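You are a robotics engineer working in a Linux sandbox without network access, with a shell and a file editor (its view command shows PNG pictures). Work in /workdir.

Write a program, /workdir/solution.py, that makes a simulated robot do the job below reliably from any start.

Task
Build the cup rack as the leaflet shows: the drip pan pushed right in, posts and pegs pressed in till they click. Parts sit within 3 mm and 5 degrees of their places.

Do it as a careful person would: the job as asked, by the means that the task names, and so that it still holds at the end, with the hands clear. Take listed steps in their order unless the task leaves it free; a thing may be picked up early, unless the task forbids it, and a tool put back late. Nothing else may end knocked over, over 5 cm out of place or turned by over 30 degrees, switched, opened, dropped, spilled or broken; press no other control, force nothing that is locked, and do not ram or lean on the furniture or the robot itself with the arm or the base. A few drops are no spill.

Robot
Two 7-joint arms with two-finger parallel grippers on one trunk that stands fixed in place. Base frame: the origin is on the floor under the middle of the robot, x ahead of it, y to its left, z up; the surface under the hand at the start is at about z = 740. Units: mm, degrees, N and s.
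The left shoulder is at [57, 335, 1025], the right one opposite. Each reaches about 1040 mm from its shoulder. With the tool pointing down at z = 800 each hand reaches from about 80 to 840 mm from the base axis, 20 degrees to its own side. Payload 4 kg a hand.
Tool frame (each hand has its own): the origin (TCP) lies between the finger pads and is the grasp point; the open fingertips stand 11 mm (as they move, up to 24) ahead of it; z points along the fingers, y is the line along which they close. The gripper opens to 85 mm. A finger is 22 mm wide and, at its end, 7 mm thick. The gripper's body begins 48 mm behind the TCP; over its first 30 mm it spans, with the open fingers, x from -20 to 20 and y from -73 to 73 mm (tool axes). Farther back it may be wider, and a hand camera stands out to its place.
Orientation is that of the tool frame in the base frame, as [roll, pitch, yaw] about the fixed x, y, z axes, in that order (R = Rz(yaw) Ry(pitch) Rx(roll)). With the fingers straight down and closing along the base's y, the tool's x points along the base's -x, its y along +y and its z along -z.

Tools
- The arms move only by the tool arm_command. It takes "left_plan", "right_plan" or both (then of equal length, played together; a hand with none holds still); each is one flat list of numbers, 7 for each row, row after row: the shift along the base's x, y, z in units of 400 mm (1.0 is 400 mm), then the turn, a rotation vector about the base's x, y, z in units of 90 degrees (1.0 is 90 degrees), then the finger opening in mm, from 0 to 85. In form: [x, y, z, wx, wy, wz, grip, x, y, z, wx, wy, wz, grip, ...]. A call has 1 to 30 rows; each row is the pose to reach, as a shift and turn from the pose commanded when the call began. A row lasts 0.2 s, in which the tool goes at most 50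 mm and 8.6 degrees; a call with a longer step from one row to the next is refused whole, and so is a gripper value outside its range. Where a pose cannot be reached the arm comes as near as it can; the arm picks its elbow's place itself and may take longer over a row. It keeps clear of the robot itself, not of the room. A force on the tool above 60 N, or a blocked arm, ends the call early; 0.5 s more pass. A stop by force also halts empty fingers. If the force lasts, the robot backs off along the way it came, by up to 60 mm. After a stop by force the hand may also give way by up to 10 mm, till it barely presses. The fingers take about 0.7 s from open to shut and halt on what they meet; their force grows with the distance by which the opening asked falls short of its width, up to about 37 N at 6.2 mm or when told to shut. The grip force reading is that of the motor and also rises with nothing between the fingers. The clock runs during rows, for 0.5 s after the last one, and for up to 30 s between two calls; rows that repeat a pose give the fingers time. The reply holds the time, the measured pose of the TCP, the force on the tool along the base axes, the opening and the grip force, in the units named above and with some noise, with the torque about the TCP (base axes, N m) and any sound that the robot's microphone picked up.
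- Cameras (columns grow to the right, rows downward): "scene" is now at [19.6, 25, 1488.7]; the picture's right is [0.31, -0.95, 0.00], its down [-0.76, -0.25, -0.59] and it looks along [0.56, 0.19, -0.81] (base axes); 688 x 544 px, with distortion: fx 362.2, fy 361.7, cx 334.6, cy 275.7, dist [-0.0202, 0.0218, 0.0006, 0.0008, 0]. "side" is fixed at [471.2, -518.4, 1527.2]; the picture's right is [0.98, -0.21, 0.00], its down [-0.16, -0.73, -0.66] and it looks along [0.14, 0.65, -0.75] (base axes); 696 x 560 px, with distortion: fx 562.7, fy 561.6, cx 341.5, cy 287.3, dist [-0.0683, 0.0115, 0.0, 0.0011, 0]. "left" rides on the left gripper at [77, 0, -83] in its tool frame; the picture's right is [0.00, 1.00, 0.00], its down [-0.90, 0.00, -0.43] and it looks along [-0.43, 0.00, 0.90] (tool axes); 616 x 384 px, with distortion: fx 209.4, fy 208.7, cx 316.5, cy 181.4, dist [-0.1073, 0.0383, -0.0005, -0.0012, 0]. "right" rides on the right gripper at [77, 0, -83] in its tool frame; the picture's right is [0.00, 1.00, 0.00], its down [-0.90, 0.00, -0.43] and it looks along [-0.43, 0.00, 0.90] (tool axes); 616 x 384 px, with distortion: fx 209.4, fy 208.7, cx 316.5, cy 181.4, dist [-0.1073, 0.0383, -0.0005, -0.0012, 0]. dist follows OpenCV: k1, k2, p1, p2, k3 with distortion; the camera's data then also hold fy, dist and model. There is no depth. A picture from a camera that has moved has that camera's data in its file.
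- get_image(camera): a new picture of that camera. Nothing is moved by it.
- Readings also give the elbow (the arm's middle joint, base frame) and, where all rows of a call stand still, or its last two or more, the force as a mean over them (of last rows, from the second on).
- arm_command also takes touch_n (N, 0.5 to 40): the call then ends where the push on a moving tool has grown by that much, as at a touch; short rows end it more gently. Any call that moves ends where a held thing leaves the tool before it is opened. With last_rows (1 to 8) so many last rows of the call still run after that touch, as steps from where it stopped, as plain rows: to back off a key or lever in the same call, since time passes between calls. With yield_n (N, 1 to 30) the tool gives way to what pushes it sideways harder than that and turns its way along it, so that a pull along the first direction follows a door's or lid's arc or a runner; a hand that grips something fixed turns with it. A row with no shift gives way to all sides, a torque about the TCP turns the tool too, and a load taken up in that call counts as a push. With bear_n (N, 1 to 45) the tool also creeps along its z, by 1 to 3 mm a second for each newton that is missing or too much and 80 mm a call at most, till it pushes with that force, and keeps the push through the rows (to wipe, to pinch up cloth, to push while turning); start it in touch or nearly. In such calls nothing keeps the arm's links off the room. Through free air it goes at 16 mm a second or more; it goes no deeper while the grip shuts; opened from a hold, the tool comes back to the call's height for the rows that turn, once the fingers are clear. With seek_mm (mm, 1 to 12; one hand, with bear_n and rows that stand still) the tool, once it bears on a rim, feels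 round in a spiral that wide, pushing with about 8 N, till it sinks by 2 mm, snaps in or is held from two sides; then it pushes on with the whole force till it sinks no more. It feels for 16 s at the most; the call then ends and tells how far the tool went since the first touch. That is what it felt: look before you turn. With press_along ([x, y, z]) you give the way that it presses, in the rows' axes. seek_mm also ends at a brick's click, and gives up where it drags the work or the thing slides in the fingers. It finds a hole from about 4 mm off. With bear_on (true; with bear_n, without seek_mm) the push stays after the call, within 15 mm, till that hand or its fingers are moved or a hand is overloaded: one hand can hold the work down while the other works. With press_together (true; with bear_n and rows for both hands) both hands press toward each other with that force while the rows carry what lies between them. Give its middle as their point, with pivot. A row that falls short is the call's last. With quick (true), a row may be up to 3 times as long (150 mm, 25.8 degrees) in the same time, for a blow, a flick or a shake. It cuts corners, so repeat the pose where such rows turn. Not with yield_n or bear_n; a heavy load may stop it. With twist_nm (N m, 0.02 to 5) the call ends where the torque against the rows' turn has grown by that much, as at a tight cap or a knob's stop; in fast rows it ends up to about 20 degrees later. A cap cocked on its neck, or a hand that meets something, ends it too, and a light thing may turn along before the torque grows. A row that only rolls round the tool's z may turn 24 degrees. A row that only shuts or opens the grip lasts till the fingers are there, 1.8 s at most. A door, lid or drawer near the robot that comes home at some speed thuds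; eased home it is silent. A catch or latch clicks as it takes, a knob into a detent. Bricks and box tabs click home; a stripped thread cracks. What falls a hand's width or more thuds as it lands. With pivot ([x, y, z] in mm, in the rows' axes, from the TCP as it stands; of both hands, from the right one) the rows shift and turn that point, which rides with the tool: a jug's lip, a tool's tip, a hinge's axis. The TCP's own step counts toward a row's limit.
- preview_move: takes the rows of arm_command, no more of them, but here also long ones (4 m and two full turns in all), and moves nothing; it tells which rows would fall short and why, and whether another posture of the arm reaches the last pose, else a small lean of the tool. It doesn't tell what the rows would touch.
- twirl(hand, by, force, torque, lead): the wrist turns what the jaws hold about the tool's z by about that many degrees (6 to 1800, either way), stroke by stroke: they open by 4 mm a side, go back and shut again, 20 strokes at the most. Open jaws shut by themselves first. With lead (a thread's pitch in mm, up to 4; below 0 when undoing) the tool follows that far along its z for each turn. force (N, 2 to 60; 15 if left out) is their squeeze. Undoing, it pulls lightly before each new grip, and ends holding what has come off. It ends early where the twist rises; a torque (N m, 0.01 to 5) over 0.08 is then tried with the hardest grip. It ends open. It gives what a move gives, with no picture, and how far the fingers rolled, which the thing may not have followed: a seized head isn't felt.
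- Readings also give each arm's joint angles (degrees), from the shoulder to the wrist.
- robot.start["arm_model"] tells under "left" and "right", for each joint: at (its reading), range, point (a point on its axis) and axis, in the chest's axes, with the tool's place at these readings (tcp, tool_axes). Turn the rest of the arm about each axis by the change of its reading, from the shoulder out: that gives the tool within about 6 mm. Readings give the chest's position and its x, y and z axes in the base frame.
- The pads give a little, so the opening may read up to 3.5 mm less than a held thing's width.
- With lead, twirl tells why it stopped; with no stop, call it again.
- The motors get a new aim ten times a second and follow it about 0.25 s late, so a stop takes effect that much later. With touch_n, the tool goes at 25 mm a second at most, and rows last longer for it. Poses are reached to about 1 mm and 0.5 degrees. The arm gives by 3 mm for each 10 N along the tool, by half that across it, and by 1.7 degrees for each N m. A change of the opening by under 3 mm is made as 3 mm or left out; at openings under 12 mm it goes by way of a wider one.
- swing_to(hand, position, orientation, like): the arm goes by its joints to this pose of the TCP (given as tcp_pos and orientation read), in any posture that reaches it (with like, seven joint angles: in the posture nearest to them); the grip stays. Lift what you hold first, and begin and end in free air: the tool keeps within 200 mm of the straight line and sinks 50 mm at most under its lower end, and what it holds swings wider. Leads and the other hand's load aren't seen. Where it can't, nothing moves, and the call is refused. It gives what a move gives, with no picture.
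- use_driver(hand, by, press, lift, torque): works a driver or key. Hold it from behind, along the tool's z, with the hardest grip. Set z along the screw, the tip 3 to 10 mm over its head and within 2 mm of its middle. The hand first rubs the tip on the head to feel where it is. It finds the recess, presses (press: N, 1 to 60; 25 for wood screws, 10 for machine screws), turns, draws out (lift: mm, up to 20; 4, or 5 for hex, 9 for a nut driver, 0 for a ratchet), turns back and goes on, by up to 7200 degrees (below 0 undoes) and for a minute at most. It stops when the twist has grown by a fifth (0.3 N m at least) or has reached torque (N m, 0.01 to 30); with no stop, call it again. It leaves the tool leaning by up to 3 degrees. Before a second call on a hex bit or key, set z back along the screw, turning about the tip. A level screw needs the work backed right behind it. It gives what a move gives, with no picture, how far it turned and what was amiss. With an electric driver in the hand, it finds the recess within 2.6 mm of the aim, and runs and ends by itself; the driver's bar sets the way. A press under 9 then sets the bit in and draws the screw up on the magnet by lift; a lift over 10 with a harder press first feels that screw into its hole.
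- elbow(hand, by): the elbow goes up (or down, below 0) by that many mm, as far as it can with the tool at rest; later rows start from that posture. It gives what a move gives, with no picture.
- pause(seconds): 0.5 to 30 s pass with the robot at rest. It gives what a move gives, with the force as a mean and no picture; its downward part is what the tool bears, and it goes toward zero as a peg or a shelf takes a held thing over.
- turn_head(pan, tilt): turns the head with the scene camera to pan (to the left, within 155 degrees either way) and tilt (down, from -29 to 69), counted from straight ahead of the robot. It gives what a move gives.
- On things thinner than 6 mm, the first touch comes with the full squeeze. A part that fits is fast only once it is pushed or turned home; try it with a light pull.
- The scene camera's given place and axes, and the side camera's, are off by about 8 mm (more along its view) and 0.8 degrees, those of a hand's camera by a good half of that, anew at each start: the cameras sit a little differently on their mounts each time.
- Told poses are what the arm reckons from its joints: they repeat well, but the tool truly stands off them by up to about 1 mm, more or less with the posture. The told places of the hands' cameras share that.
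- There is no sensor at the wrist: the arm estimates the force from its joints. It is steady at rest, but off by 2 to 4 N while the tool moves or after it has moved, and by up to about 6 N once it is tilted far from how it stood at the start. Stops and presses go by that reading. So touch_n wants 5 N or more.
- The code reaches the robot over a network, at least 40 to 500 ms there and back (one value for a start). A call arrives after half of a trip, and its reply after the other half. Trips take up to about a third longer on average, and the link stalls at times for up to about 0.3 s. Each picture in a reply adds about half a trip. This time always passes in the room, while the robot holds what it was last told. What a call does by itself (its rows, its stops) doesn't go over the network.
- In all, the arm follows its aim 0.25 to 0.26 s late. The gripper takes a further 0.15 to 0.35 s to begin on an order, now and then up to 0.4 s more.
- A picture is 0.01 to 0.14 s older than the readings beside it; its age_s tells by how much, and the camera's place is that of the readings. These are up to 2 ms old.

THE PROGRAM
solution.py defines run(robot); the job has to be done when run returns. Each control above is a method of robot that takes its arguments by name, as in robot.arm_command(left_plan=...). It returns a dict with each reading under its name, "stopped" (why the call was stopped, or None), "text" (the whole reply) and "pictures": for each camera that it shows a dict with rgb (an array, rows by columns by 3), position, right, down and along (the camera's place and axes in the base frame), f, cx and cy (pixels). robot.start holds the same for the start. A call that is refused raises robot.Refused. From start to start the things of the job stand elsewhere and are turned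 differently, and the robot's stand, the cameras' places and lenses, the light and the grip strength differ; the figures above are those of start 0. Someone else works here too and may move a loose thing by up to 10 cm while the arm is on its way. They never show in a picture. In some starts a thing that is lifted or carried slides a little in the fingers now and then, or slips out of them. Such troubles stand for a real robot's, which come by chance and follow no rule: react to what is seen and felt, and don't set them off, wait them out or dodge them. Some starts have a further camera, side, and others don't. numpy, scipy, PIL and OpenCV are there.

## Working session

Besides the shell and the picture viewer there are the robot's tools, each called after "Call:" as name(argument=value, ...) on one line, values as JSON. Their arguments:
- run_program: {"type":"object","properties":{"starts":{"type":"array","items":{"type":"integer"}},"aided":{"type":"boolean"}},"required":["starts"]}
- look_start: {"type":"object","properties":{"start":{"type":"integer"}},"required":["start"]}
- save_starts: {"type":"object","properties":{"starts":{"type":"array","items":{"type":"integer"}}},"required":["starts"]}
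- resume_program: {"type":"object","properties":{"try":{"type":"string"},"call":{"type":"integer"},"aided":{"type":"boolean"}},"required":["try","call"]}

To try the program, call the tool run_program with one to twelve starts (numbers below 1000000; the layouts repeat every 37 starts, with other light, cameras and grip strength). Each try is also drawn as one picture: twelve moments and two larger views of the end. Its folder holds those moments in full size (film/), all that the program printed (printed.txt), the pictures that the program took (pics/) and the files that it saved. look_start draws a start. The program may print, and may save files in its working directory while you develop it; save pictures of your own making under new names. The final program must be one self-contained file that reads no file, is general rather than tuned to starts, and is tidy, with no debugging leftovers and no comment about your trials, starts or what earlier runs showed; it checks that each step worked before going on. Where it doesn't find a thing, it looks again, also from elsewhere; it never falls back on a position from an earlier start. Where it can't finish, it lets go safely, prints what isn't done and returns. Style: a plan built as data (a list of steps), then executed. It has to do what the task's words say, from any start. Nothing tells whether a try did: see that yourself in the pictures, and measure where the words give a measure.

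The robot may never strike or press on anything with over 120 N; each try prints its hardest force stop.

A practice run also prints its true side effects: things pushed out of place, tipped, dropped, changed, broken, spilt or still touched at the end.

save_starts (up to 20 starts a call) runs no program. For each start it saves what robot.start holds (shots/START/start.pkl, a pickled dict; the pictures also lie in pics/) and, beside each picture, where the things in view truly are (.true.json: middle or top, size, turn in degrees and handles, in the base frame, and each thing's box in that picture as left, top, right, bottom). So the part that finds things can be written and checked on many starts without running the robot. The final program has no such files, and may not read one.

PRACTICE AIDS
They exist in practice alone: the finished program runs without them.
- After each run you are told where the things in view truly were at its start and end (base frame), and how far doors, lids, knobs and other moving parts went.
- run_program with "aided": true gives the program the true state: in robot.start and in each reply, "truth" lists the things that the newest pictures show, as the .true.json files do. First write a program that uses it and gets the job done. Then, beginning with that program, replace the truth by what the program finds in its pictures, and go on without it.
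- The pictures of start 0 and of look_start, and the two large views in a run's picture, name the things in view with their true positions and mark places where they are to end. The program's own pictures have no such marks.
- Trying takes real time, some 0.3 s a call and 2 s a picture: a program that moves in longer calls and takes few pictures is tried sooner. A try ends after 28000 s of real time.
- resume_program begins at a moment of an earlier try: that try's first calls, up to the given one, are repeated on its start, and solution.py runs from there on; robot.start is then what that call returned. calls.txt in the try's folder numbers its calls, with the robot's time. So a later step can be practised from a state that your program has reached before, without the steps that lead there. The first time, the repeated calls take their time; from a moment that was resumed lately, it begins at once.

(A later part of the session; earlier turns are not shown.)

View /workdir/v/a.png

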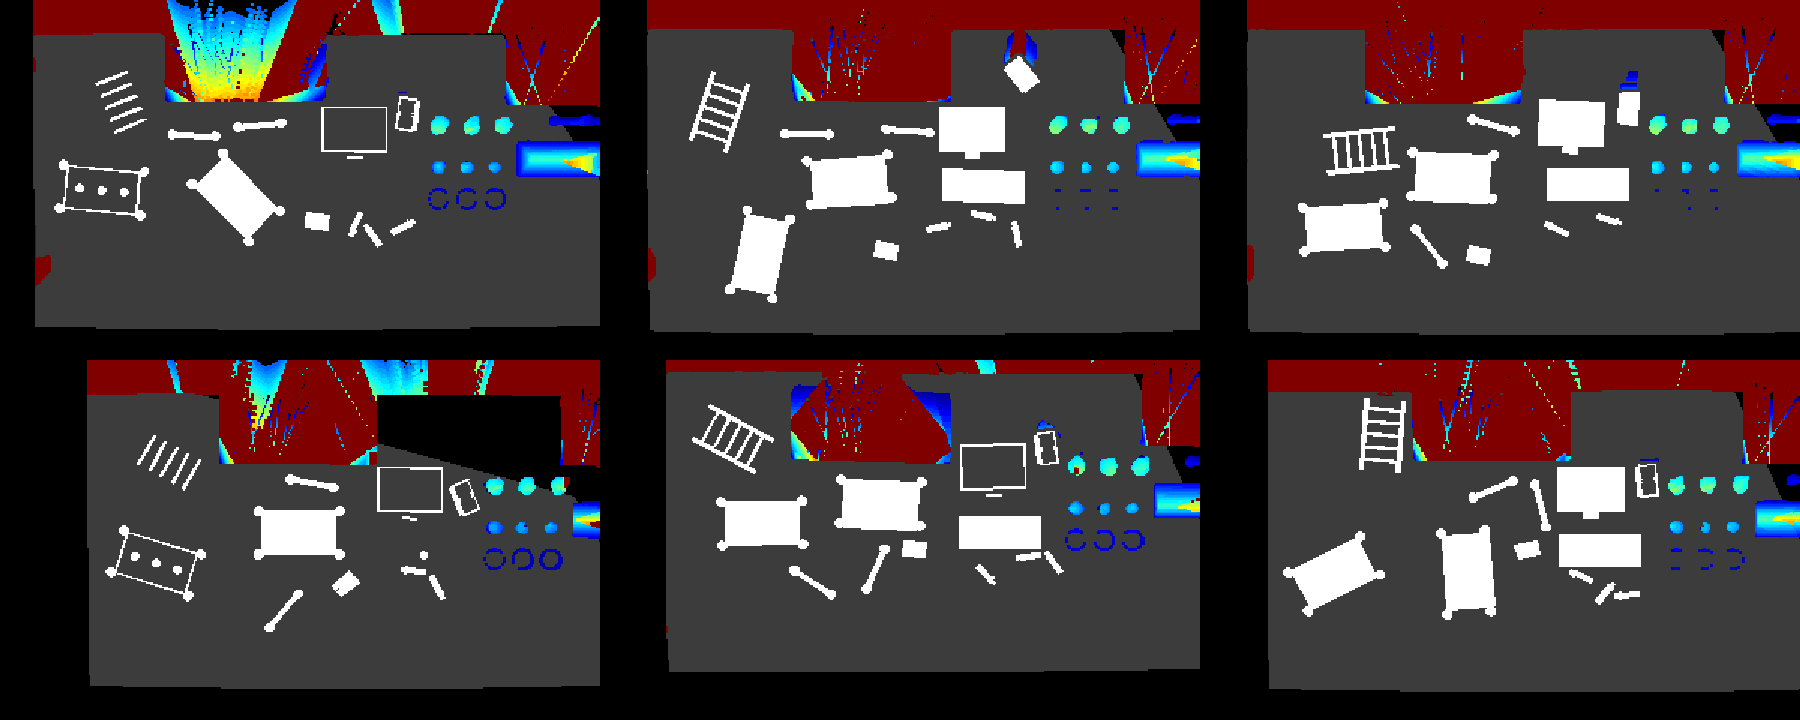

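```bash
cd /workdir && ls && wc -l src/*.py && cat mk.sh && cat src/a_geom.py src/b_hand.py
```

```text
ba.py
ba2.py
benches
cal007.pkl
cams0.pkl
dev.py
geo.py
kin0.py
lib0.py
mk.sh
par.pkl
pics
pm.py
prog.py
runs
shots
show.py
solution.py
src
start0
sv.py
t1.py
t10.py
t2.py
t3.py
t4.py
t5.py
t6.py
t7.py
t8.py
t9.py
tab.py
v
x_survey.py
  199 src/a_geom.py
   41 src/b_hand.py
  169 src/c_vision.py
  141 src/d_arm.py
  160 src/e_parts.py
  154 src/f_search.py
  152 src/g_bench.py
 1016 total
#!/bin/bash
# mk.sh last_file : build solution.py from src/*.py (and an experiment file)
cat src/*.py $@ > solution.py
python3 -c "import ast;ast.parse(open('solution.py').read())"
wc -l solution.py
import functools
import itertools

import cv2
import numpy as np
from scipy.spatial import ConvexHull
from scipy.spatial.transform import Rotation

# ----------------------------------------------------------------------------
# Poses (4 x 4 matrices; mm and degrees)
# ----------------------------------------------------------------------------


def pose(shift=(0, 0, 0), turn=(0, 0, 0)):
    """The pose with this origin and this rotation vector."""
    T = np.eye(4)
    T[:3, :3] = cv2.Rodrigues(np.radians(np.asarray(turn, float)))[0]
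    T[:3, 3] = shift
    return T


def at(x=0, y=0, z=0, yaw=0):
    return pose((x, y, z), (0, 0, yaw))


def inv(T):
    U = np.eye(4)
    U[:3, :3] = T[:3, :3].T
    U[:3, 3] = -T[:3, :3].T @ T[:3, 3]
    return U


def apply(T, points):
    return np.asarray(points, float) @ T[:3, :3].T + T[:3, 3]


def turn_of(T):
    return Rotation.from_matrix(T[:3, :3]).as_rotvec(degrees=True)


def yaw_of(T):
    return np.degrees(np.arctan2(T[1, 0], T[0, 0]))


def wrap(angle):
    return (angle + 180) % 360 - 180


def norm(v):
    return float(np.linalg.norm(v))


def unit(v):
    v = np.asarray(v, float)
    return v / np.maximum(np.linalg.norm(v, axis=-1, keepdims=True), 1e-9)


def shifted(T, shift):
    """The same pose, moved along the base axes."""
    return pose(shift) @ T


def turned(T, turn, about=None):
    """The same pose, turned about base axes through a point (its origin by default)."""
    about = T[:3, 3] if about is None else np.asarray(about, float)
    return pose(about, turn) @ pose(-about) @ T


def gap(A, B):
    """Distance and angle between two poses."""
    return norm(A[:3, 3] - B[:3, 3]), norm(turn_of(inv(A) @ B))


# ----------------------------------------------------------------------------
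# Solid models: unions of convex pieces, with the edges that a camera can see
# ----------------------------------------------------------------------------


class Piece:
    """A convex solid. `lines` are its straight edges, `rings` its round ones."""

    def __init__(self, corners, lines=(), rings=(), side=None):
        self.corners = np.array(corners, float)
        self.lines, self.rings, self.side = list(lines), list(rings), side


def prism(outline, axis, low, high):
    """A convex outline, drawn out along an axis (0, 1, 2) from low to high."""
    ends = [np.insert(np.array(outline, float), axis, level, axis=1) for level in (low, high)]
    lines = [(e[i - 1], e[i]) for e in ends for i in range(len(e))] + list(zip(*ends))
    return Piece(np.vstack(ends), lines)


def box(x, y, z):
    return prism([(x[0], y[0]), (x[1], y[0]), (x[1], y[1]), (x[0], y[1])], 2, *z)


def rod(radius, z, x=0, y=0, bore=None):
    """An upright cylinder, with the mouth of a bore in its top if given."""
    a = np.linspace(0, 2 * np.pi, 16, endpoint=False)
    corners = [(x + radius * np.cos(t), y + radius * np.sin(t), level) for level in z for t in a]
    rings = [(x, y, level, radius) for level in z]
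    if bore:
        rings.append((x, y, z[1], bore))
    return Piece(corners, rings=rings, side=(x, y, z[0], z[1], radius))


class Model:
    def __init__(self, pieces, spacing=4.0):
        self.pieces = pieces
        self.corners = np.vstack([p.corners for p in pieces])
        planes = [np.unique(ConvexHull(p.corners).equations.round(6), axis=0) for p in pieces]
        self.planes = np.vstack(planes)
        self.first = np.cumsum([0] + [len(p) for p in planes[:-1]])
        self.spacing = spacing
        self.points, self.tangents = self._edges()
        self.sides = self._sides()
        self.low, self.high = self.corners.min(axis=0), self.corners.max(axis=0)
        self.middle, self.radius = (self.low + self.high) / 2, norm(self.high - self.low) / 2

    def _along(self, length):
        n = max(1, round(length / self.spacing))
        return (np.arange(n) + 0.5) / n

    def _edges(self):
        points, tangents = [np.zeros((0, 3))], [np.zeros((0, 3))]
        for piece in self.pieces:
            for a, b in piece.lines:
                if norm(b - a) > 3.5:
                    t = self._along(norm(b - a))
                    points.append(a + t[:, None] * (b - a))
                    tangents.append(np.tile(unit(b - a), (len(t), 1)))
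        points, tangents = np.vstack(points), np.vstack(tangents)
        # A seam between flush pieces has solid on exactly half of its sides, or on all.
        u = unit(np.cross(tangents, [0.31, 0.52, 0.79]))
        v = np.cross(tangents, u)
        around = np.linspace(0, 2 * np.pi, 16, endpoint=False)
        solid = np.mean([self.depth(points + 0.3 * (np.cos(a) * u + np.sin(a) * v)) > 0
                         for a in around], axis=0)
        real = (solid < 0.47) | ((solid > 0.6) & (solid < 0.9))
        points, tangents = [points[real]], [tangents[real]]
        for piece in self.pieces:
            for x, y, z, r in piece.rings:
                a = 2 * np.pi * self._along(4 * np.pi * r)
                points.append(np.c_[x + r * np.cos(a), y + r * np.sin(a), z + 0 * a])
                tangents.append(np.c_[-np.sin(a), np.cos(a), 0 * a])
        return np.vstack(points), np.vstack(tangents)

    def _sides(self):
        rows = [(x, y, z0 + t * (z1 - z0), r)
                for x, y, z0, z1, r in (p.side for p in self.pieces if p.side)
                for t in self._along(1.5 * abs(z1 - z0)) if abs(z1 - z0) > 3.5]
        return np.array(rows).reshape(-1, 4)

    def depth(self, points):
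        """How far inside the solid each point is (below zero: at least that far outside)."""
        d = points @ self.planes[:, :3].T + self.planes[:, 3]
        return -np.maximum.reduceat(d, self.first, axis=1).min(axis=1)

    def clearance(self, points, enough=25.0):
        """About how far the nearest of the points is from the solid."""
        near = points[((points > self.low - enough) & (points < self.high + enough)).all(axis=1)]
        return min(enough, -self.depth(near).max()) if len(near) else enough

    def hides(self, eye, points, margin=-0.25):
        """Which of the points the solid, grown by margin, hides from the eye."""
        hidden = np.linalg.norm(np.cross(unit(points - eye), self.middle - eye), axis=1) < self.radius + 4
        normals = self.planes[:, :3].astype(np.float32)
        start = (normals @ eye + self.planes[:, 3] - margin).astype(np.float32)
        rate = (points[hidden] - eye).astype(np.float32) @ normals.T
        rate[np.abs(rate) < 1e-6] = 1e-6
        t = -start / rate
        enter = np.maximum.reduceat(np.where(rate < 0, t, 0), self.first, axis=1)
        leave = np.minimum.reduceat(np.where(rate > 0, t, 1), self.first, axis=1)
        hidden[hidden] = (np.maximum(enter, 0) < np.minimum(leave, 1)).any(axis=1)
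        return hidden

    def skin(self):
        """Points a few millimetres apart all over the solid."""
        points = [self.corners, self.points]
        for piece in self.pieces:
            for a, b, c in piece.corners[ConvexHull(piece.corners).simplices]:
                n = int(max(norm(a - b), norm(b - c), norm(c - a)) / 7) + 1
                i, j = np.triu_indices(n + 1)
                points.append(a + np.outer(i / n, b - a) + np.outer(1 - j / n, c - a))
        points = np.vstack(points)
        return points[np.unique((points / 6).round(), axis=0, return_index=True)[1]]

    def outline(self, eye):
        """All edge points with their tangents, the flanks of the cylinders included."""
        centre, r = self.sides[:, :3], self.sides[:, 3:]
        to_eye = (eye - centre) * [1, 1, 0]
        cos = np.clip(r / np.maximum(np.linalg.norm(to_eye, axis=1, keepdims=True), 1e-6), 0, 1)
        u = unit(to_eye)
        v = np.cross([0, 0, 1], u) * np.sqrt(1 - cos ** 2)
        flanks = np.vstack([centre + r * (u * cos + v), centre + r * (u * cos - v)])
        return (np.vstack([self.points, flanks]),
                np.vstack([self.tangents, np.tile([0, 0, 1.0], (len(flanks), 1))]))

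# ----------------------------------------------------------------------------
# The gripper (tool frame)
# ----------------------------------------------------------------------------

FULL_OPENING = 85.0
DOWN = np.diag([-1.0, 1.0, -1.0, 1.0])      # fingers down, the camera on the robot's side


def tip_reach(opening):
    """How far the fingertips stand ahead of the TCP; they swing forward as they shut."""
    return np.sqrt(57.5 ** 2 - (opening / 2 - 5.7) ** 2) - 33.0


@functools.lru_cache(maxsize=None)
def _fingers_model(opening):
    half, tip = opening / 2, tip_reach(opening)
    pieces = [rod(38, (-140, -76)), box((-20, 20), (-32, 32), (-100, -63))]
    for s in (1, -1):
        pad = [(half, tip), (half + 7.5, tip), (half + 12, tip - 8), (half + 13, tip - 38), (half, tip - 38)]
        knuckle = [(half + 1, tip - 38), (half + 13, tip - 34), (half + 32, tip - 46), (half + 32, tip - 57),
                   (half + 1, tip - 50)]
        inner = [(half + 1, tip - 42), (half + 13, tip - 42), (20, -80), (7, -80)]
        outer = [(half + 20, tip - 50), (half + 32, tip - 50), (64 + 0.2 * half, -66 - 0.45 * half),
                 (46 + 0.2 * half, -78 - 0.35 * half)]
        for outline, width in ((pad, 11), (knuckle, 13.5), (inner, 19.5), (outer, 13.5)):
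            pieces.append(prism([(s * y, z) for y, z in outline], 0, -width, width))
    return Model(pieces)


def fingers_model(opening):
    return _fingers_model(2 * round(opening / 2))


@functools.lru_cache(maxsize=None)
def hand_model(opening):
    """The whole hand with its camera and the wrist."""
    return Model(fingers_model(opening).pieces + [
        box((-17, 17), (-20, 20), (-80, -48)), box((62, 99), (-15, 15), (-116, -83)),
        box((-55, -31), (-15, 15), (-122, -82)), box((30, 80), (-48, 48), (-175, -145)),
        box((-42, 42), (-42, 42), (-355, -140))], spacing=12)
```

```bash
cd /workdir && cat src/c_vision.py src/d_arm.py
```

```text
# ----------------------------------------------------------------------------
# Pictures, and fitting models to their edges
# ----------------------------------------------------------------------------


class View:
    """A picture with the pose of its camera, and of the hand that carries the camera."""

    def __init__(self, picture, tool=None, opening=None):
        self.rgb = np.ascontiguousarray(picture["rgb"][:, :, :3])
        self.size = np.array(self.rgb.shape[1::-1])
        self.focal = np.array([picture["f"], picture.get("fy", picture["f"])], float)
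        self.centre = np.array([picture["cx"], picture["cy"]], float)
        self.lens = np.array([[self.focal[0], 0, self.centre[0]], [0, self.focal[1], self.centre[1]], [0, 0, 1]])
        self.dist = np.array(picture.get("dist", np.zeros(5)), float)
        self.told = np.eye(4)
        axes = np.array([picture["right"], picture["down"], picture["along"]], float).T
        self.told[:3, :3] = Rotation.from_matrix(axes).as_matrix()
        self.told[:3, 3] = picture["position"]
        self.camera = self.told
        self.tool, self.opening = tool, opening
        self.tone = cv2.GaussianBlur(self.rgb.astype(np.float32), (0, 0), 0.5)

    @property
    def eye(self):
        return self.camera[:3, 3]

    def pixels(self, local):
        """Pixel places of points given in the camera's frame."""
        z = np.maximum(local[..., 2], 1.0)
        x, y = local[..., 0] / z, local[..., 1] / z
        k1, k2, p1, p2, k3 = self.dist
        r2 = np.minimum(x * x + y * y, 6.0)
        radial = 1 + r2 * (k1 + r2 * (k2 + r2 * k3))
        u = x * radial + 2 * p1 * x * y + p2 * (r2 + 2 * x * x)
        v = y * radial + 2 * p2 * x * y + p1 * (r2 + 2 * y * y)
        return np.stack([u, v], axis=-1) * self.focal + self.centre

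    def project(self, points):
        return self.pixels(apply(inv(self.camera), points))

    def inside(self, uv, border=3):
        return ((uv > border) & (uv < self.size - 1 - border)).all(axis=-1)

    def edge_points(self, model, T, others=()):
        """The model's edge points (own frame) that show in this picture when it is at T."""
        eye = apply(inv(T), self.eye)
        points, tangents = model.outline(eye)
        local = apply(inv(self.camera) @ T, points)
        keep = (local[:, 2] > 15) & self.inside(self.pixels(local))
        points, tangents = points[keep], tangents[keep]
        blockers = [(model, T, -0.25)] + [(m, U, 0.3) for m, U in others]
        if self.tool is not None:
            blockers.append((fingers_model(self.opening), self.tool, 1.0))
        for blocker, U, margin in blockers:
            keep = ~blocker.hides(apply(inv(U), self.eye), apply(inv(U) @ T, points), margin)
            points, tangents = points[keep], tangents[keep]
        return points, tangents

    def edges_near(self, uv, along, reach):
        """Places (pixels across the edge) and strengths of the best edges near each point."""
        across = along[:, ::-1] * [-1, 1]
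        steps = np.arange(-reach - 1, reach + 1.01, 0.5)
        profile = 0
        for slide in (-1.0, 0.0, 1.0):
            grid = (uv + slide * along)[:, None] + steps[None, :, None] * across[:, None]
            profile = profile + cv2.remap(self.tone, grid.astype(np.float32), None,
                                          cv2.INTER_CUBIC, borderMode=cv2.BORDER_REPLICATE)
        slope = (profile[:, 2:] - profile[:, :-2]) / 3
        grey = slope.mean(axis=2)
        g = np.sqrt(grey ** 2 + 3 * ((slope - grey[..., None]) ** 2).sum(axis=2))
        left, mid, right = g[:, :-2], g[:, 1:-1], g[:, 2:]
        level = profile[:, 2:-2].mean(axis=2) / 3 + 25
        peak = np.where((mid > left) & (mid >= right), mid / level, 0)
        place = steps[2:-2] + 0.25 * (left - right) / np.minimum(left - 2 * mid + right, -1e-9)
        best = np.argsort(-peak, axis=1)[:, :4]
        peak, place = np.take_along_axis(peak, best, 1), np.take_along_axis(place, best, 1)
        strength = peak ** 2 / (peak ** 2 + EDGE_CONTRAST ** 2)
        return np.where(peak > 0, place, 0), strength, across


EDGE_CONTRAST = 0.045


class Match:
    """A model's visible edge points in one picture, with the picture's edges near them."""

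    def __init__(self, view, model, T, reach, others=()):
        self.view = view
        points, tangents = view.edge_points(model, T, others)
        uv = view.project(apply(T, points))
        step = view.project(apply(T, points + 0.5 * tangents)) - uv
        length = np.linalg.norm(step, axis=1)
        keep = length > 0.04
        self.points, self.uv = points[keep], uv[keep]
        self.weight = np.minimum(1.0, length[keep] * model.spacing * 0.7)
        self.place, self.strength = np.zeros((2, 0, 4))
        self.across = np.zeros((0, 2))
        if keep.any():
            self.place, self.strength, self.across = view.edges_near(self.uv, unit(step[keep]), reach)

    def offsets(self, in_camera):
        """How far each point has moved across its edge with the model at this pose."""
        return ((self.view.pixels(apply(in_camera, self.points)) - self.uv) * self.across).sum(axis=1)

    def pull(self, offsets, width):
        """Where each point is drawn to, relative to its present place, and how strongly."""
        miss = self.place - offsets[:, None]
        like = self.strength * np.exp(-0.5 * (miss / width) ** 2)
        total = like.sum(axis=1)
        return (like * miss).sum(axis=1) / (total + 1e-9), self.weight * total / (total + 0.15)

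    def support(self, offsets, width=0.9):
        miss = self.place - offsets[:, None]
        return (self.strength * np.exp(-0.5 * (miss / width) ** 2)).max(axis=1, initial=0)


def adjust(scene, spread, reaches, others=()):
    """Finds the parameters at which models lie on the pictures' edges.

    scene(x) lists (view, camera pose, model, model pose); spread is what is known of x
    beforehand (zero mean). Gives x, its covariance and the share of edges that were found.
    """
    spread = np.asarray(spread, float)
    x = np.zeros(len(spread))

    def in_cameras(x):
        return [inv(camera) @ T for _, camera, _, T in scene(x)]

    for reach in reaches:
        matches, shown = [], scene(x)
        for view, camera, model, T in shown:
            view.camera = camera
            fellows = [(m, U) for v, _, m, U in shown if v is view and U is not T]
            matches.append(Match(view, model, T, reach, fellows + list(others)))
        before = np.concatenate([m.offsets(U) for m, U in zip(matches, in_cameras(x))])
        rates = np.array([np.concatenate([m.offsets(U) for m, U in zip(matches, in_cameras(x + 0.05 * e))])
                          - before for e in np.eye(len(x))]).T / 0.05
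        cuts = np.cumsum([len(m.points) for m in matches])[:-1]
        change = np.zeros(len(x))
        for width in np.maximum(0.55, reach * np.array([0.6, 0.6, 0.45, 0.45, 0.35, 0.35, 0.3])):
            pulls = [m.pull(o, width) for m, o in zip(matches, np.split(rates @ change, cuts))]
            miss, weight = (np.concatenate(column) for column in zip(*pulls))
            information = (rates.T * weight) @ rates + np.diag(spread ** -2)
            change += np.linalg.solve(information, rates.T @ (weight * miss) - (x + change) / spread ** 2)
        x += change
    support = np.concatenate([m.support(o) for m, o in zip(matches, np.split(rates @ change, cuts))])
    weight = np.concatenate([m.weight for m in matches])
    return x, np.linalg.inv(information), float(support @ weight / (weight.sum() + 8))


class Fit:
    """Models that move as one, fitted to pictures from a first guess.

    members and others (which may hide them) are lists of (model, pose). spread says how far
    the guess may be off along and about the axes of frame. `motion` leads from it to the fit.
    """

    def __init__(self, members, views, frame, spread, reaches=(5, 3, 2, 2), others=()):
        back = inv(frame)

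        def scene(x):
            motion = frame @ pose(x[:3], x[3:]) @ back
            return [(view, view.camera, model, motion @ T) for view in views for model, T in members]

        self.change, covariance, self.score = adjust(scene, spread, reaches, others)
        self.motion = frame @ pose(self.change[:3], self.change[3:]) @ back
        self.pose, self.error = self.motion @ members[0][1], np.sqrt(np.diag(covariance))

# ----------------------------------------------------------------------------
# The arms
# ----------------------------------------------------------------------------

ROW_SHIFT, ROW_TURN, CALL_ROWS = 48.0, 8.3, 30
EASY_POSTURE = np.array([0.0, 45, -35, 80, 20, 70, 0])
EASY_LOW = np.array([-120.0, -15, -170, 18, -150, 12, -165])
EASY_HIGH = np.array([120.0, 110, 170, 135, 150, 112, 165])


def between(A, B, spin=None, step=ROW_SHIFT):
    """Poses one row apart from A (left out) to B, going round the vertical by spin if given."""
    start = A if spin is None else turned(A, (0, 0, spin))
    turn, shift, spin = turn_of(B @ inv(start)), B[:3, 3] - A[:3, 3], spin or 0
    turn = turn if spin == 0 else pose(turn=(0, 0, -spin))[:3, :3] @ turn
    rows = int(np.ceil(max(norm(shift) / step, (norm(turn) + abs(spin)) / ROW_TURN, 1e-3)))
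    return [shifted(turned(turned(A, turn * s), (0, 0, spin * s)), shift * s)
            for s in np.arange(1, rows + 1) / rows]


class Arm:
    def __init__(self, robot, name):
        self.robot, self.name = robot, name
        self.side = 1 if name == "left" else -1
        start, model = robot.start, robot.start["arm_model"][name]
        chest = pose(start["chest position"])
        chest[:3, :3] = np.transpose(start["chest axes"])
        self.zero = np.array(model["at"], float)
        self.pivots = apply(chest, model["point"])
        self.axes = unit(np.array(model["axis"]) @ chest[:3, :3].T)
        self.zero_tool = pose(model["tcp"], Rotation.from_matrix(np.transpose(model["tool_axes"]))
                              .as_rotvec(degrees=True))
        self.zero_tool = chest @ self.zero_tool
        self.grip = FULL_OPENING
        self.read(start)
        self.mount = inv(self.tool) @ View(start["pictures"][name]).told
        self.mount_error = np.eye(4)

    def read(self, reply):
        self.reply = reply
        self.tool = pose(reply[self.name + "_tcp_pos"])
        self.tool[:3, :3] = Rotation.from_euler("xyz", reply[self.name + "_orientation"], degrees=True).as_matrix()
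        self.joints = np.array(reply[self.name + "_joint angles"], float)
        self.force = np.array(reply[self.name + "_contact_force"], float)
        self.opening = float(reply[self.name + "_opening"])

    # Kinematics, for many postures at once

    def forward(self, joints):
        """Tool poses, and the pivots and axes of the joints."""
        T = np.tile(np.eye(4), (len(joints), 1, 1))
        pivots, axes = [], []
        for pivot, axis, angle in zip(self.pivots, self.axes, (joints - self.zero).T):
            pivots.append(T[:, :3, :3] @ pivot + T[:, :3, 3])
            axes.append(T[:, :3, :3] @ axis)
            T[:, :3, :3] = T[:, :3, :3] @ Rotation.from_rotvec(np.outer(angle, axis), degrees=True).as_matrix()
            T[:, :3, 3] = pivots[-1] - T[:, :3, :3] @ pivot
        return T @ self.zero_tool, np.stack(pivots, axis=1), np.stack(axes, axis=1)

    def postures(self, tools):
        """Joint angles (elbow up) for tool poses, and by how many degrees each clears its limits."""
        tools, free = np.array(tools), [0, 1, 3, 4, 5]
        joints = np.tile(EASY_POSTURE, (len(tools), 1))
        for _ in range(22):
            T, pivots, axes = self.forward(joints)
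            z = T[:, None, :3, 2]
            miss = np.c_[(tools[:, :3, 3] - T[:, :3, 3]) / 300, np.cross(T[:, :3, 2], tools[:, :3, 2])]
            rates = np.concatenate([np.cross(axes, T[:, None, :3, 3] - pivots) / 300,
                                    axes - z * (axes * z).sum(axis=2, keepdims=True)], axis=2)[:, free]
            step = np.linalg.solve(rates @ rates.transpose(0, 2, 1) + 2e-3 * np.eye(5), rates @ miss[..., None])
            step = np.degrees(step[..., 0])
            joints[:, free] += step * np.minimum(1, 20 / (np.abs(step).max(axis=1, keepdims=True) + 1e-9))
            joints[:, 3] = np.maximum(joints[:, 3], 5)
        roll = np.arctan2((np.cross(T[:, :3, 0], tools[:, :3, 0]) * axes[:, 6]).sum(axis=1),
                          (T[:, :3, 0] * tools[:, :3, 0]).sum(axis=1))
        joints[:, 6] = np.degrees(roll)
        ease = np.minimum(joints - EASY_LOW, EASY_HIGH - joints).min(axis=1)
        ease = np.minimum(ease, (pivots[:, 5, 0] - 130) / 3)       # the wrist stays before the trunk
        return joints, np.where(np.linalg.norm(miss, axis=1) < 0.01, ease, -99)

    def spin_to(self, goal):
        """How far to turn round the vertical on the way to goal, so that the wrist's roll suffices."""
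        ends = np.array([self.joints, self.postures([goal])[0][0]])
        path = ends[0] + np.linspace(0, 1, 12)[:, None] * (ends[1] - ends[0])
        rolled = self.forward(path)[2][:, :, 2].mean(axis=0) @ (ends[1] - ends[0])
        w = Rotation.from_matrix((goal @ inv(self.tool))[:3, :3]).as_quat()
        spin = np.degrees(2 * np.arctan2(w[2], w[3]))
        return rolled + wrap(spin - rolled)

    # Commands

    def rows(self, poses):
        return [float(v) for T in poses for v in
                (*(T[:3, 3] - self.tool[:3, 3]) / 400, *turn_of(T @ inv(self.tool)) / 90, self.grip)]

    def follow(self, poses, **options):
        return follow({self: poses}, **options)

    def move(self, *goals, step=ROW_SHIFT, **options):
        """Straight lines through the goals. Tells whether the tool went all the way."""
        legs = zip((self.tool,) + goals, goals)
        return self.follow([T for A, B in legs for T in between(A, B, step=step)], **options)

    def swing(self, goal):
        """Goes to goal by the joints, into the easy posture."""
        try:
            self.read(self.robot.swing_to(
                hand=self.name, position=goal[:3, 3].tolist(), like=self.postures([goal])[0][0].tolist(),
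                orientation=Rotation.from_matrix(goal[:3, :3]).as_euler("xyz", degrees=True).tolist()))
        except self.robot.Refused:
            return False
        return max(gap(self.tool, goal)) < 4

        self.grip = float(opening)
        self.follow([self.tool])

    def look(self):
        view = View(self.robot.get_image(camera=self.name)["pictures"][self.name], opening=self.opening)
        view.arm, view.tool = self, view.told @ inv(self.mount)
        view.camera = view.told @ self.mount_error
        return view


def follow(paths, **options):
    """Plays a list of poses for each arm. Tells whether nothing stopped them."""
    length = max(len(poses) for poses in paths.values())
    paths = {arm: poses + poses[-1:] * (length - len(poses)) for arm, poses in paths.items()}
    robot, done = next(iter(paths)).robot, 0
    while done < length:
        end = done + 1
        while end < min(length, done + CALL_ROWS) and all(gap(a.tool, p[end])[1] < 170 for a, p in paths.items()):
            end += 1
        reply = robot.arm_command(**{a.name + "_plan": a.rows(p[done:end]) for a, p in paths.items()}, **options)
        for arm in paths:
            arm.read(reply)
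        if reply["stopped"] or any("near as" in key or "short" in key for key in reply):
            return False
        done = end
    return True
```

```bash
cd /workdir && cat src/e_parts.py src/f_search.py
```

```text
# ----------------------------------------------------------------------------
# The parts of the kit, each in its own frame: upright, its foot at z = 0
# ----------------------------------------------------------------------------

TABLE = 740.0
CORNERS = [(108, 58), (-108, 58), (108, -58), (-108, -58)]
SOCKETS = [60, 0, -60]


def both(low, high):
    """A range and its mirror image."""
    return (low, high), (-high, -low)


def base_pieces():
    return ([rod(12, (0, 56), x, y, bore=7.5) for x, y in CORNERS]
            + [box(x, (-57.8, 57.8), (0, 51)) for x in both(96, 98.6)]
            + [box((-98.6, 98.6), (55.1, 57.8), (0, 51)), box((-98.6, 98.6), (-57.8, -55.1), (23.5, 51)),
               box((-96, 96), (-55.1, 55.1), (23.5, 26)), box((-95.7, 95.7), (-70, 57.8), (0, 2))])


def pan_pieces():
    return ([box(x, (-49.4, 69), (0, 14)) for x in both(84.3, 86.4)]
            + [box((-86.4, 86.4), y, (0, 14)) for y in ((-49.4, -47.3), (66.9, 69))]
            + [box((-86.4, 86.4), (-49.4, 69), (0, 2)), box((-19.5, 19.5), (-69, -65), (0, 30)),
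               box((-19.5, 19.5), (-65, -49.4), (0, 3.7))])


def comb_pieces():
    fin = [(-44, 1), (44, 1), (33.7, 39), (27, 46), (-27, 46), (-33.7, 39)]
    return ([box((-94.5, 94.5), y, (0, 3)) for y in both(44.3, 53.5)]
            + [prism(fin, 0, 34 * k - 1.9, 34 * k + 1.9) for k in range(-2, 3)])


def holder_pieces():
    return ([box(x, (-43, 43), (0, 80)) for x in ((-19.4, -17.3), (24.6, 26.7))]
            + [box((-19.4, 26.7), y, (0, 80)) for y in both(40.9, 43)]
            + [box(x, y, (2, 78)) for x in ((-17.3, -13.3), (20.6, 24.6)) for y in both(2.5, 4.5)]
            + [box((-19.4, 26.7), (-43, 43), (0, 2)), box((-27, -19.4), (-37.5, 37.5), (48, 50.4)),
               box((-27, -25), (-37.5, 37.5), (30, 50.4))])


def divider_pieces():
    return [box((-19.4, 19.4), (-1.5, 1.5), (0, 90))]


def post_pieces(x=0, y=0, z=0):
    return [rod(7, (z, z + 20), x, y), rod(9.5, (z + 20, z + 104.5), x, y), rod(6, (z + 104.5, z + 143), x, y)]


def tier_pieces():
    return ([rod(11.7, (0, 24), x, y, bore=6.7) for x, y in CORNERS]
            + [box(x, (-57.6, 57.6), (0, 24)) for x in both(95.6, 98.4)]
            + [box((-98.4, 98.4), y, (0, 24)) for y in both(55, 57.6)]
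            + [box((-95.6, 95.6), (-55, 55), (0, 3))] + [rod(10, (3, 20), x, 0, bore=5.3) for x in SOCKETS])


def peg_pieces():
    return [rod(5, (0, 12)), rod(9, (12, 15)), rod(6.5, (15, 64))]


def bar_pieces():
    return ([rod(11.5, (0, 23), 0, y) for y in (58, -58)] + [box((-5.8, 5.8), (-63.8, 63.8), (23, 34))])


POST_HOLES = [(x, 22) for x in (-90, -30, 30, 90)]
PEG_HOLES = [(x, -24) for x in SOCKETS]


def post_block_pieces():
    return [box((-108, 108), (-42, 42), (0, 24))] + [rod(5.3, (23.9, 24.1), x, y) for x, y in PEG_HOLES]


def divider_block_pieces():
    return [box((-30, 30), y, (0, 24)) for y in both(2, 20)]


class Grip:
    """A way to hold a part: the tool's pose in the part's frame.

    The pads close along `closing` (degrees round z) on `point`, where the part is `width` thick,
    and reach `sink` below it. The tool leans by `lean` about the closing line.
    """

    def __init__(self, point, closing, width, sink, lean=0, cost=0.0, room=16):
        a = np.radians(lean)
        behind_tip = (sink - 11 * abs(np.sin(a))) / np.cos(a)
        self.pose = (at(*point, closing - 90) @ pose(turn=(0, lean, 0)) @ DOWN
                     @ at(z=behind_tip - tip_reach(width)))
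        self.width, self.opening, self.cost = width, min(FULL_OPENING, width + room), cost


def grips(point, closing, width, sink, leans=(0, 16, -16, 32, -32), **options):
    """The same hold with the hand either way round, at several leans."""
    return [Grip(point, closing + half, width, sink, lean, **options) for half in (0, 180) for lean in leans]


def peg_grips():
    """Holds on a standing peg, and on one that lies with its x axis up, at a slant that lets it be stood up."""
    standing = [g for a in (0, 90) for g in grips((0, 0, 50), a, 13, 12, leans=(0,))]
    lying = [Grip((0, 0, 0), closing, 13, 6, lean) for closing, lean in ((90, 0), (270, 0), (270, 30), (270, 44))]
    for grip in lying:
        grip.pose = at(z=46) @ inv(LYING) @ grip.pose
    return standing + lying


class Kind:
    """What is known of a part beforehand.

    rests: how it may lie on the table. twins: turns that leave it the same.
    mixups: other poses that look much the same in a picture.
    """

    def __init__(self, name, pieces, colour=None, grips=(), rests=(np.eye(4),), twins=(0,), mixups=(), marks=None):
        self.name, self.model, self.colour = name, Model(pieces), colour
        self.rests, self.twins, self.mixups = rests, [at(yaw=a) for a in twins], mixups
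        self.marks, self.all_grips = Model(marks) if marks else self.model, grips

    def grips(self):
        return [g for g in self.all_grips if hand_model(g.opening).clearance(apply(inv(g.pose), self.model.skin)) > 1.5]

    def templates(self):
        return [Template(self.marks, rest, self.colour, 360 if len(self.twins) != 2 else 180) for rest in self.rests]


def half_turn(x=0, y=0):
    return at(x, y, 0, 180) @ at(-x, -y)


GREY, GREEN, WOOD = range(3)
LYING = pose(turn=(0, -90, 0))
ALL_ROUND = range(0, 360, 30)

BASE = Kind("base", base_pieces(), GREY, mixups=[half_turn()],
            grips=[g for y in (56.5, -56.5) for g in grips((0, y, 40), 90, 2.7, 11, (0, 16, -16))])
PAN = Kind("drip pan", pan_pieces(), GREY, mixups=[half_turn(0, 9.8)],
           grips=grips((0, -67, 23), 90, 4, 7, room=12) + grips((0, -67, 21), 0, 39, 12, cost=3)
           + [g for x in (85.3, -85.3) for g in grips((x, 5, 9), 0, 2.1, 5, cost=5)]
           + [g for x, y in ((0, 68), (48, -48.3), (-48, -48.3)) for g in grips((x, y, 9), 90, 2.1, 5, cost=5)])
COMB = Kind("saucer comb", comb_pieces(), GREEN, twins=(0, 180), mixups=[at(34), at(-34)],
            grips=[g for k in range(-2, 3) for g in grips((34 * k, 0, 32), 0, 3.8, 14, cost=3 * abs(k))]
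            + grips((0, 0, 36), 90, 72, 9, cost=10))
HOLDER = Kind("chopstick holder", holder_pieces(), GREY, mixups=[half_turn(3.65)],
              grips=grips((3.65, 0, 68), 0, 46.1, 12)
              + [g for y in (42, -42) for g in grips((3.65, y, 70), 90, 2.1, 10, (0, 16, -16, 28, -28), cost=2)])
DIVIDER = Kind("divider", divider_pieces(), GREEN, rests=[at(z=4)], twins=(0, 180),
               grips=grips((0, 0, 82), 90, 3, 8, room=14))
POST = Kind("post", post_pieces(), twins=ALL_ROUND,
            grips=[g for a in (0, 45, 90, 135) for g in grips((0, 0, 124), a, 12, 17, (0, 16, -16))])
TIER = Kind("upper tier", tier_pieces(), GREY, twins=(0, 180),
            grips=[g for a in (0, 90) for g in grips((0, 0, 13), a, 20, 8, (0, 16, -16))])
PEG = Kind("peg", peg_pieces(), GREEN, twins=ALL_ROUND, grips=peg_grips(),
           rests=[pose((0, 0, 8), (0, -93, 0)) @ at(z=-32), at(z=10)], mixups=[pose((0, 0, 64), (180, 0, 0))])
BAR = Kind("carrying bar", bar_pieces(), GREY, twins=(0, 180), grips=grips((0, 0, 28), 0, 11.6, 11))
POST_BLOCK = Kind("post block", post_block_pieces(), GREY, mixups=[half_turn(0, 22), at(60), at(-60)],
                  marks=[rod(r, (z - 3, z + 1), x, y) for x, y in POST_HOLES for r, z in ((8, 108), (5, 146))])
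DIVIDER_BLOCK = Kind("divider block", divider_block_pieces())

# ----------------------------------------------------------------------------
# Finding things on the table by colour and shape
# ----------------------------------------------------------------------------

CELL, LAYER = 4.0, 8.0
GRID_CORNER, GRID_SIZE = np.array([120.0, -720.0]), (240, 400)


def ramp(value, low, high):
    return np.clip((value - low) / (high - low), 0, 1)


def chroma(view):
    tone = cv2.GaussianBlur(view.tone, (0, 0), 0.6) + 3
    return np.log(tone[..., [0, 2]] / tone[..., 1:2])


def wood_chroma(views):
    """The table's colour as this camera shows it: the commonest warm one."""
    c = np.vstack([chroma(view)[:170:3, ::3].reshape(-1, 2) for view in views])
    c = c[c[:, 0] - c[:, 1] > 0.3]
    mode = np.median(c, axis=0)
    for _ in range(8):
        mode = c[np.linalg.norm(c - mode, axis=1) < 0.1].mean(axis=0)
    return mode


def colour_maps(view):
    """Grey, green and wood in the undistorted picture, times a weight, and that weight."""
    c = chroma(view) - view.arm.wood
    green = ramp(-c.sum(axis=2), 0.25, 0.5)
    grey = ramp(c[..., 1] - c[..., 0], 0.3, 0.5) * (1 - green)
    wood = (1 - green - grey) * (1 - ramp(c[..., 0], 0.15, 0.25))
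    maps = cv2.undistort(np.dstack([grey, green, wood, np.ones_like(grey)]).astype(np.float32), view.lens, view.dist)
    u, v = np.meshgrid(np.arange(2, view.size[0], 4), np.arange(2, view.size[1], 4))
    rays = np.c_[u.ravel(), v.ravel(), np.ones(u.size)] @ np.linalg.inv(view.lens).T
    ends = apply(inv(view.tool) @ view.camera, 300 * rays)
    hand = fingers_model(view.opening).hides(apply(inv(view.tool), view.eye), ends, 3.0)
    weight = ramp(-unit(rays) @ view.camera[2, :3], 0.3, 0.9) * ~hand
    weight = cv2.erode(weight.reshape(u.shape).astype(np.float32), np.ones((3, 3)))
    return maps * cv2.resize(weight, tuple(view.size))[..., None]


def colour_space(views, layers):
    """For each cell over the table, the share of the pictures that show each colour through it."""
    sums = np.zeros((layers, *GRID_SIZE, 4), np.float32)
    for view in views:
        maps, to_camera = colour_maps(view), inv(view.camera)
        for k in range(layers):
            origin = apply(to_camera, [*GRID_CORNER, TABLE + LAYER * k])
            H = view.lens @ np.c_[CELL * to_camera[:3, 1], CELL * to_camera[:3, 0], origin]
            sums[k] += cv2.warpPerspective(maps, H, GRID_SIZE[::-1], flags=cv2.WARP_INVERSE_MAP | cv2.INTER_LINEAR)
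    return np.moveaxis(sums[..., :3] / (sums[..., 3:] + 0.05), 3, 0)


def footprint(model, T, margin=0.0):
    """The cells of the table that lie under a model, or within margin of those."""
    cells = (apply(T, model.corners)[:, :2] - GRID_CORNER) / CELL
    mask = np.ones(GRID_SIZE, np.uint8)
    cv2.fillConvexPoly(mask, cv2.convexHull(cells[:, ::-1].round().astype(np.int32)), 0)
    return cv2.distanceTransform(mask, cv2.DIST_L2, 5) * CELL <= margin


class Template:
    """Points in and round a model that rests on the table: the first show its colour, the others not.

    span: after how many degrees of turn it looks the same.
    """

    def __init__(self, model, rest, colour, span):
        self.rest, self.colour, self.span = rest, colour, span
        corners = apply(rest, model.corners)
        self.radius = np.linalg.norm(corners[:, :2], axis=1).max()
        points = np.random.default_rng(0).uniform(corners.min(axis=0) - 12, corners.max(axis=0) + 12, (40000, 3))
        points[:, 2] = np.maximum(0, (points[:, 2] / LAYER).round()) * LAYER
        depth = model.depth(apply(inv(rest), points))

        def covered(points):
            """From how many of eight sides the model shows at each point."""
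            eyes = [np.array([230 * np.cos(a), 230 * np.sin(a), 500]) for a in np.radians(range(0, 360, 45))]
            return sum(model.hides(apply(inv(rest), eye), apply(inv(rest), eye + (points - eye) * 501
                                                                / (500 - points[:, 2:])), 0.5) for eye in eyes)

        inner, outer = points[depth > -0.5][:600], points[(depth < -5) & (depth > -10)][:1500]
        rim = covered(inner + [3, 3, 0]) + covered(inner - [3, 3, 0]) < 16
        self.inner = np.vstack([inner[rim][:150], inner[-50:]])
        self.outer = outer[covered(outer) <= 5][:200]

    def search(self, space, allowed, count):
        """The best few places as (score, pose), with the model's origin over an allowed cell."""
        pad = int(self.radius / CELL) + 6
        own, bare = (np.pad((100 * share).astype(np.int16), ((0, 0), (pad, pad), (pad, pad)))
                     for share in (space[self.colour] ** 3, 1 - (1 - space[WOOD]) ** 3))
        peaks = []
        for yaw in np.linspace(0, self.span, int(np.ceil(self.span / np.clip(500 / self.radius, 4, 12))), False):
            score = allowed.astype(np.float32)
            for points, shown, power in ((self.inner, own, 1), (self.outer, bare, 1.4)):
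                total = np.zeros(GRID_SIZE, np.int16)
                for i, j, k in (apply(at(yaw=yaw), points) / [CELL, CELL, LAYER] + [pad, pad, 0]).round().astype(int):
                    total += shown[k, i:i + GRID_SIZE[0], j:j + GRID_SIZE[1]]
                score *= (total.astype(np.float32) / (100 * len(points))) ** power
            top = (score == cv2.dilate(score, np.ones((7, 7)))) & (score > 0.05)
            peaks += [(float(score[i, j]), *(GRID_CORNER + CELL * np.array([i, j])), yaw) for i, j in np.argwhere(top)]
        best = []
        for peak in sorted(peaks, reverse=True):
            if all(np.hypot(peak[1] - b[1], peak[2] - b[2]) > 16
                   or abs(wrap((peak[3] - b[3]) * 360 / self.span)) * self.span / 360 > 45 for b in best):
                best.append(peak)
                if len(best) == count:
                    break
        return [(score, at(x, y, TABLE, yaw) @ self.rest) for score, x, y, yaw in best]


def table_top(space):
    """The cells that the table covers, whatever stands on them."""
    wood = cv2.morphologyEx((space[WOOD, 0] > 0.7).astype(np.uint8), cv2.MORPH_OPEN, np.ones((5, 5)))
    _, labels, stats, _ = cv2.connectedComponentsWithStats(wood)
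    cells = np.argwhere(labels == 1 + stats[1:, cv2.CC_STAT_AREA].argmax())
    return cv2.fillConvexPoly(np.zeros(GRID_SIZE, np.uint8), cv2.convexHull(cells[:, ::-1].astype(np.int32)), 1) > 0


def calibrate(views, things):
    """Finds how each hand's camera sits on its mount, from (model, pose) of things on the table."""
    arms = list({view.arm: 0 for view in views})
    pairs = [(view, k) for k, (model, T) in enumerate(things) for view in best_views(views, model, T, 9)]

    def mount_error(x, arm):
        i = 6 * arms.index(arm)
        return arm.mount_error @ pose(x[i:i + 3], x[i + 3:i + 6])

    def scene(x):
        errors = {arm: mount_error(x, arm) for arm in arms}
        poses = [shifted(turned(T, (0, 0, yaw)), (dx, dy, 0))
                 for (_, T), (dx, dy, yaw) in zip(things, x[6 * len(arms):].reshape(-1, 3))]
        return [(view, view.told @ errors[view.arm], things[k][0], poses[k]) for view, k in pairs]

    x, _, score = adjust(scene, [4, 4, 4, 0.5, 0.5, 0.5] * len(arms) + [8, 8, 5] * len(things), (7, 5, 4, 3, 2, 2))
    for arm in arms:
        arm.mount_error = mount_error(x, arm)
    for view in views:
        view.camera = view.told @ view.arm.mount_error
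    return score


def best_views(views, model, T, count):
    """The pictures in which a model shows largest and least hidden."""
    points, worth = apply(T, model.corners[::3]), []
    for view in views:
        local = apply(inv(view.camera), points)
        seen = (local[:, 2] > 15) & view.inside(view.pixels(local))
        seen &= ~fingers_model(view.opening).hides(apply(inv(view.tool), view.eye), apply(inv(view.tool), points))
        worth.append(seen.mean() ** 2 * 350 / np.linalg.norm(local, axis=1).mean())
    return [views[k] for k in np.argsort(worth)[::-1][:count] if worth[k] > 0.2]
```

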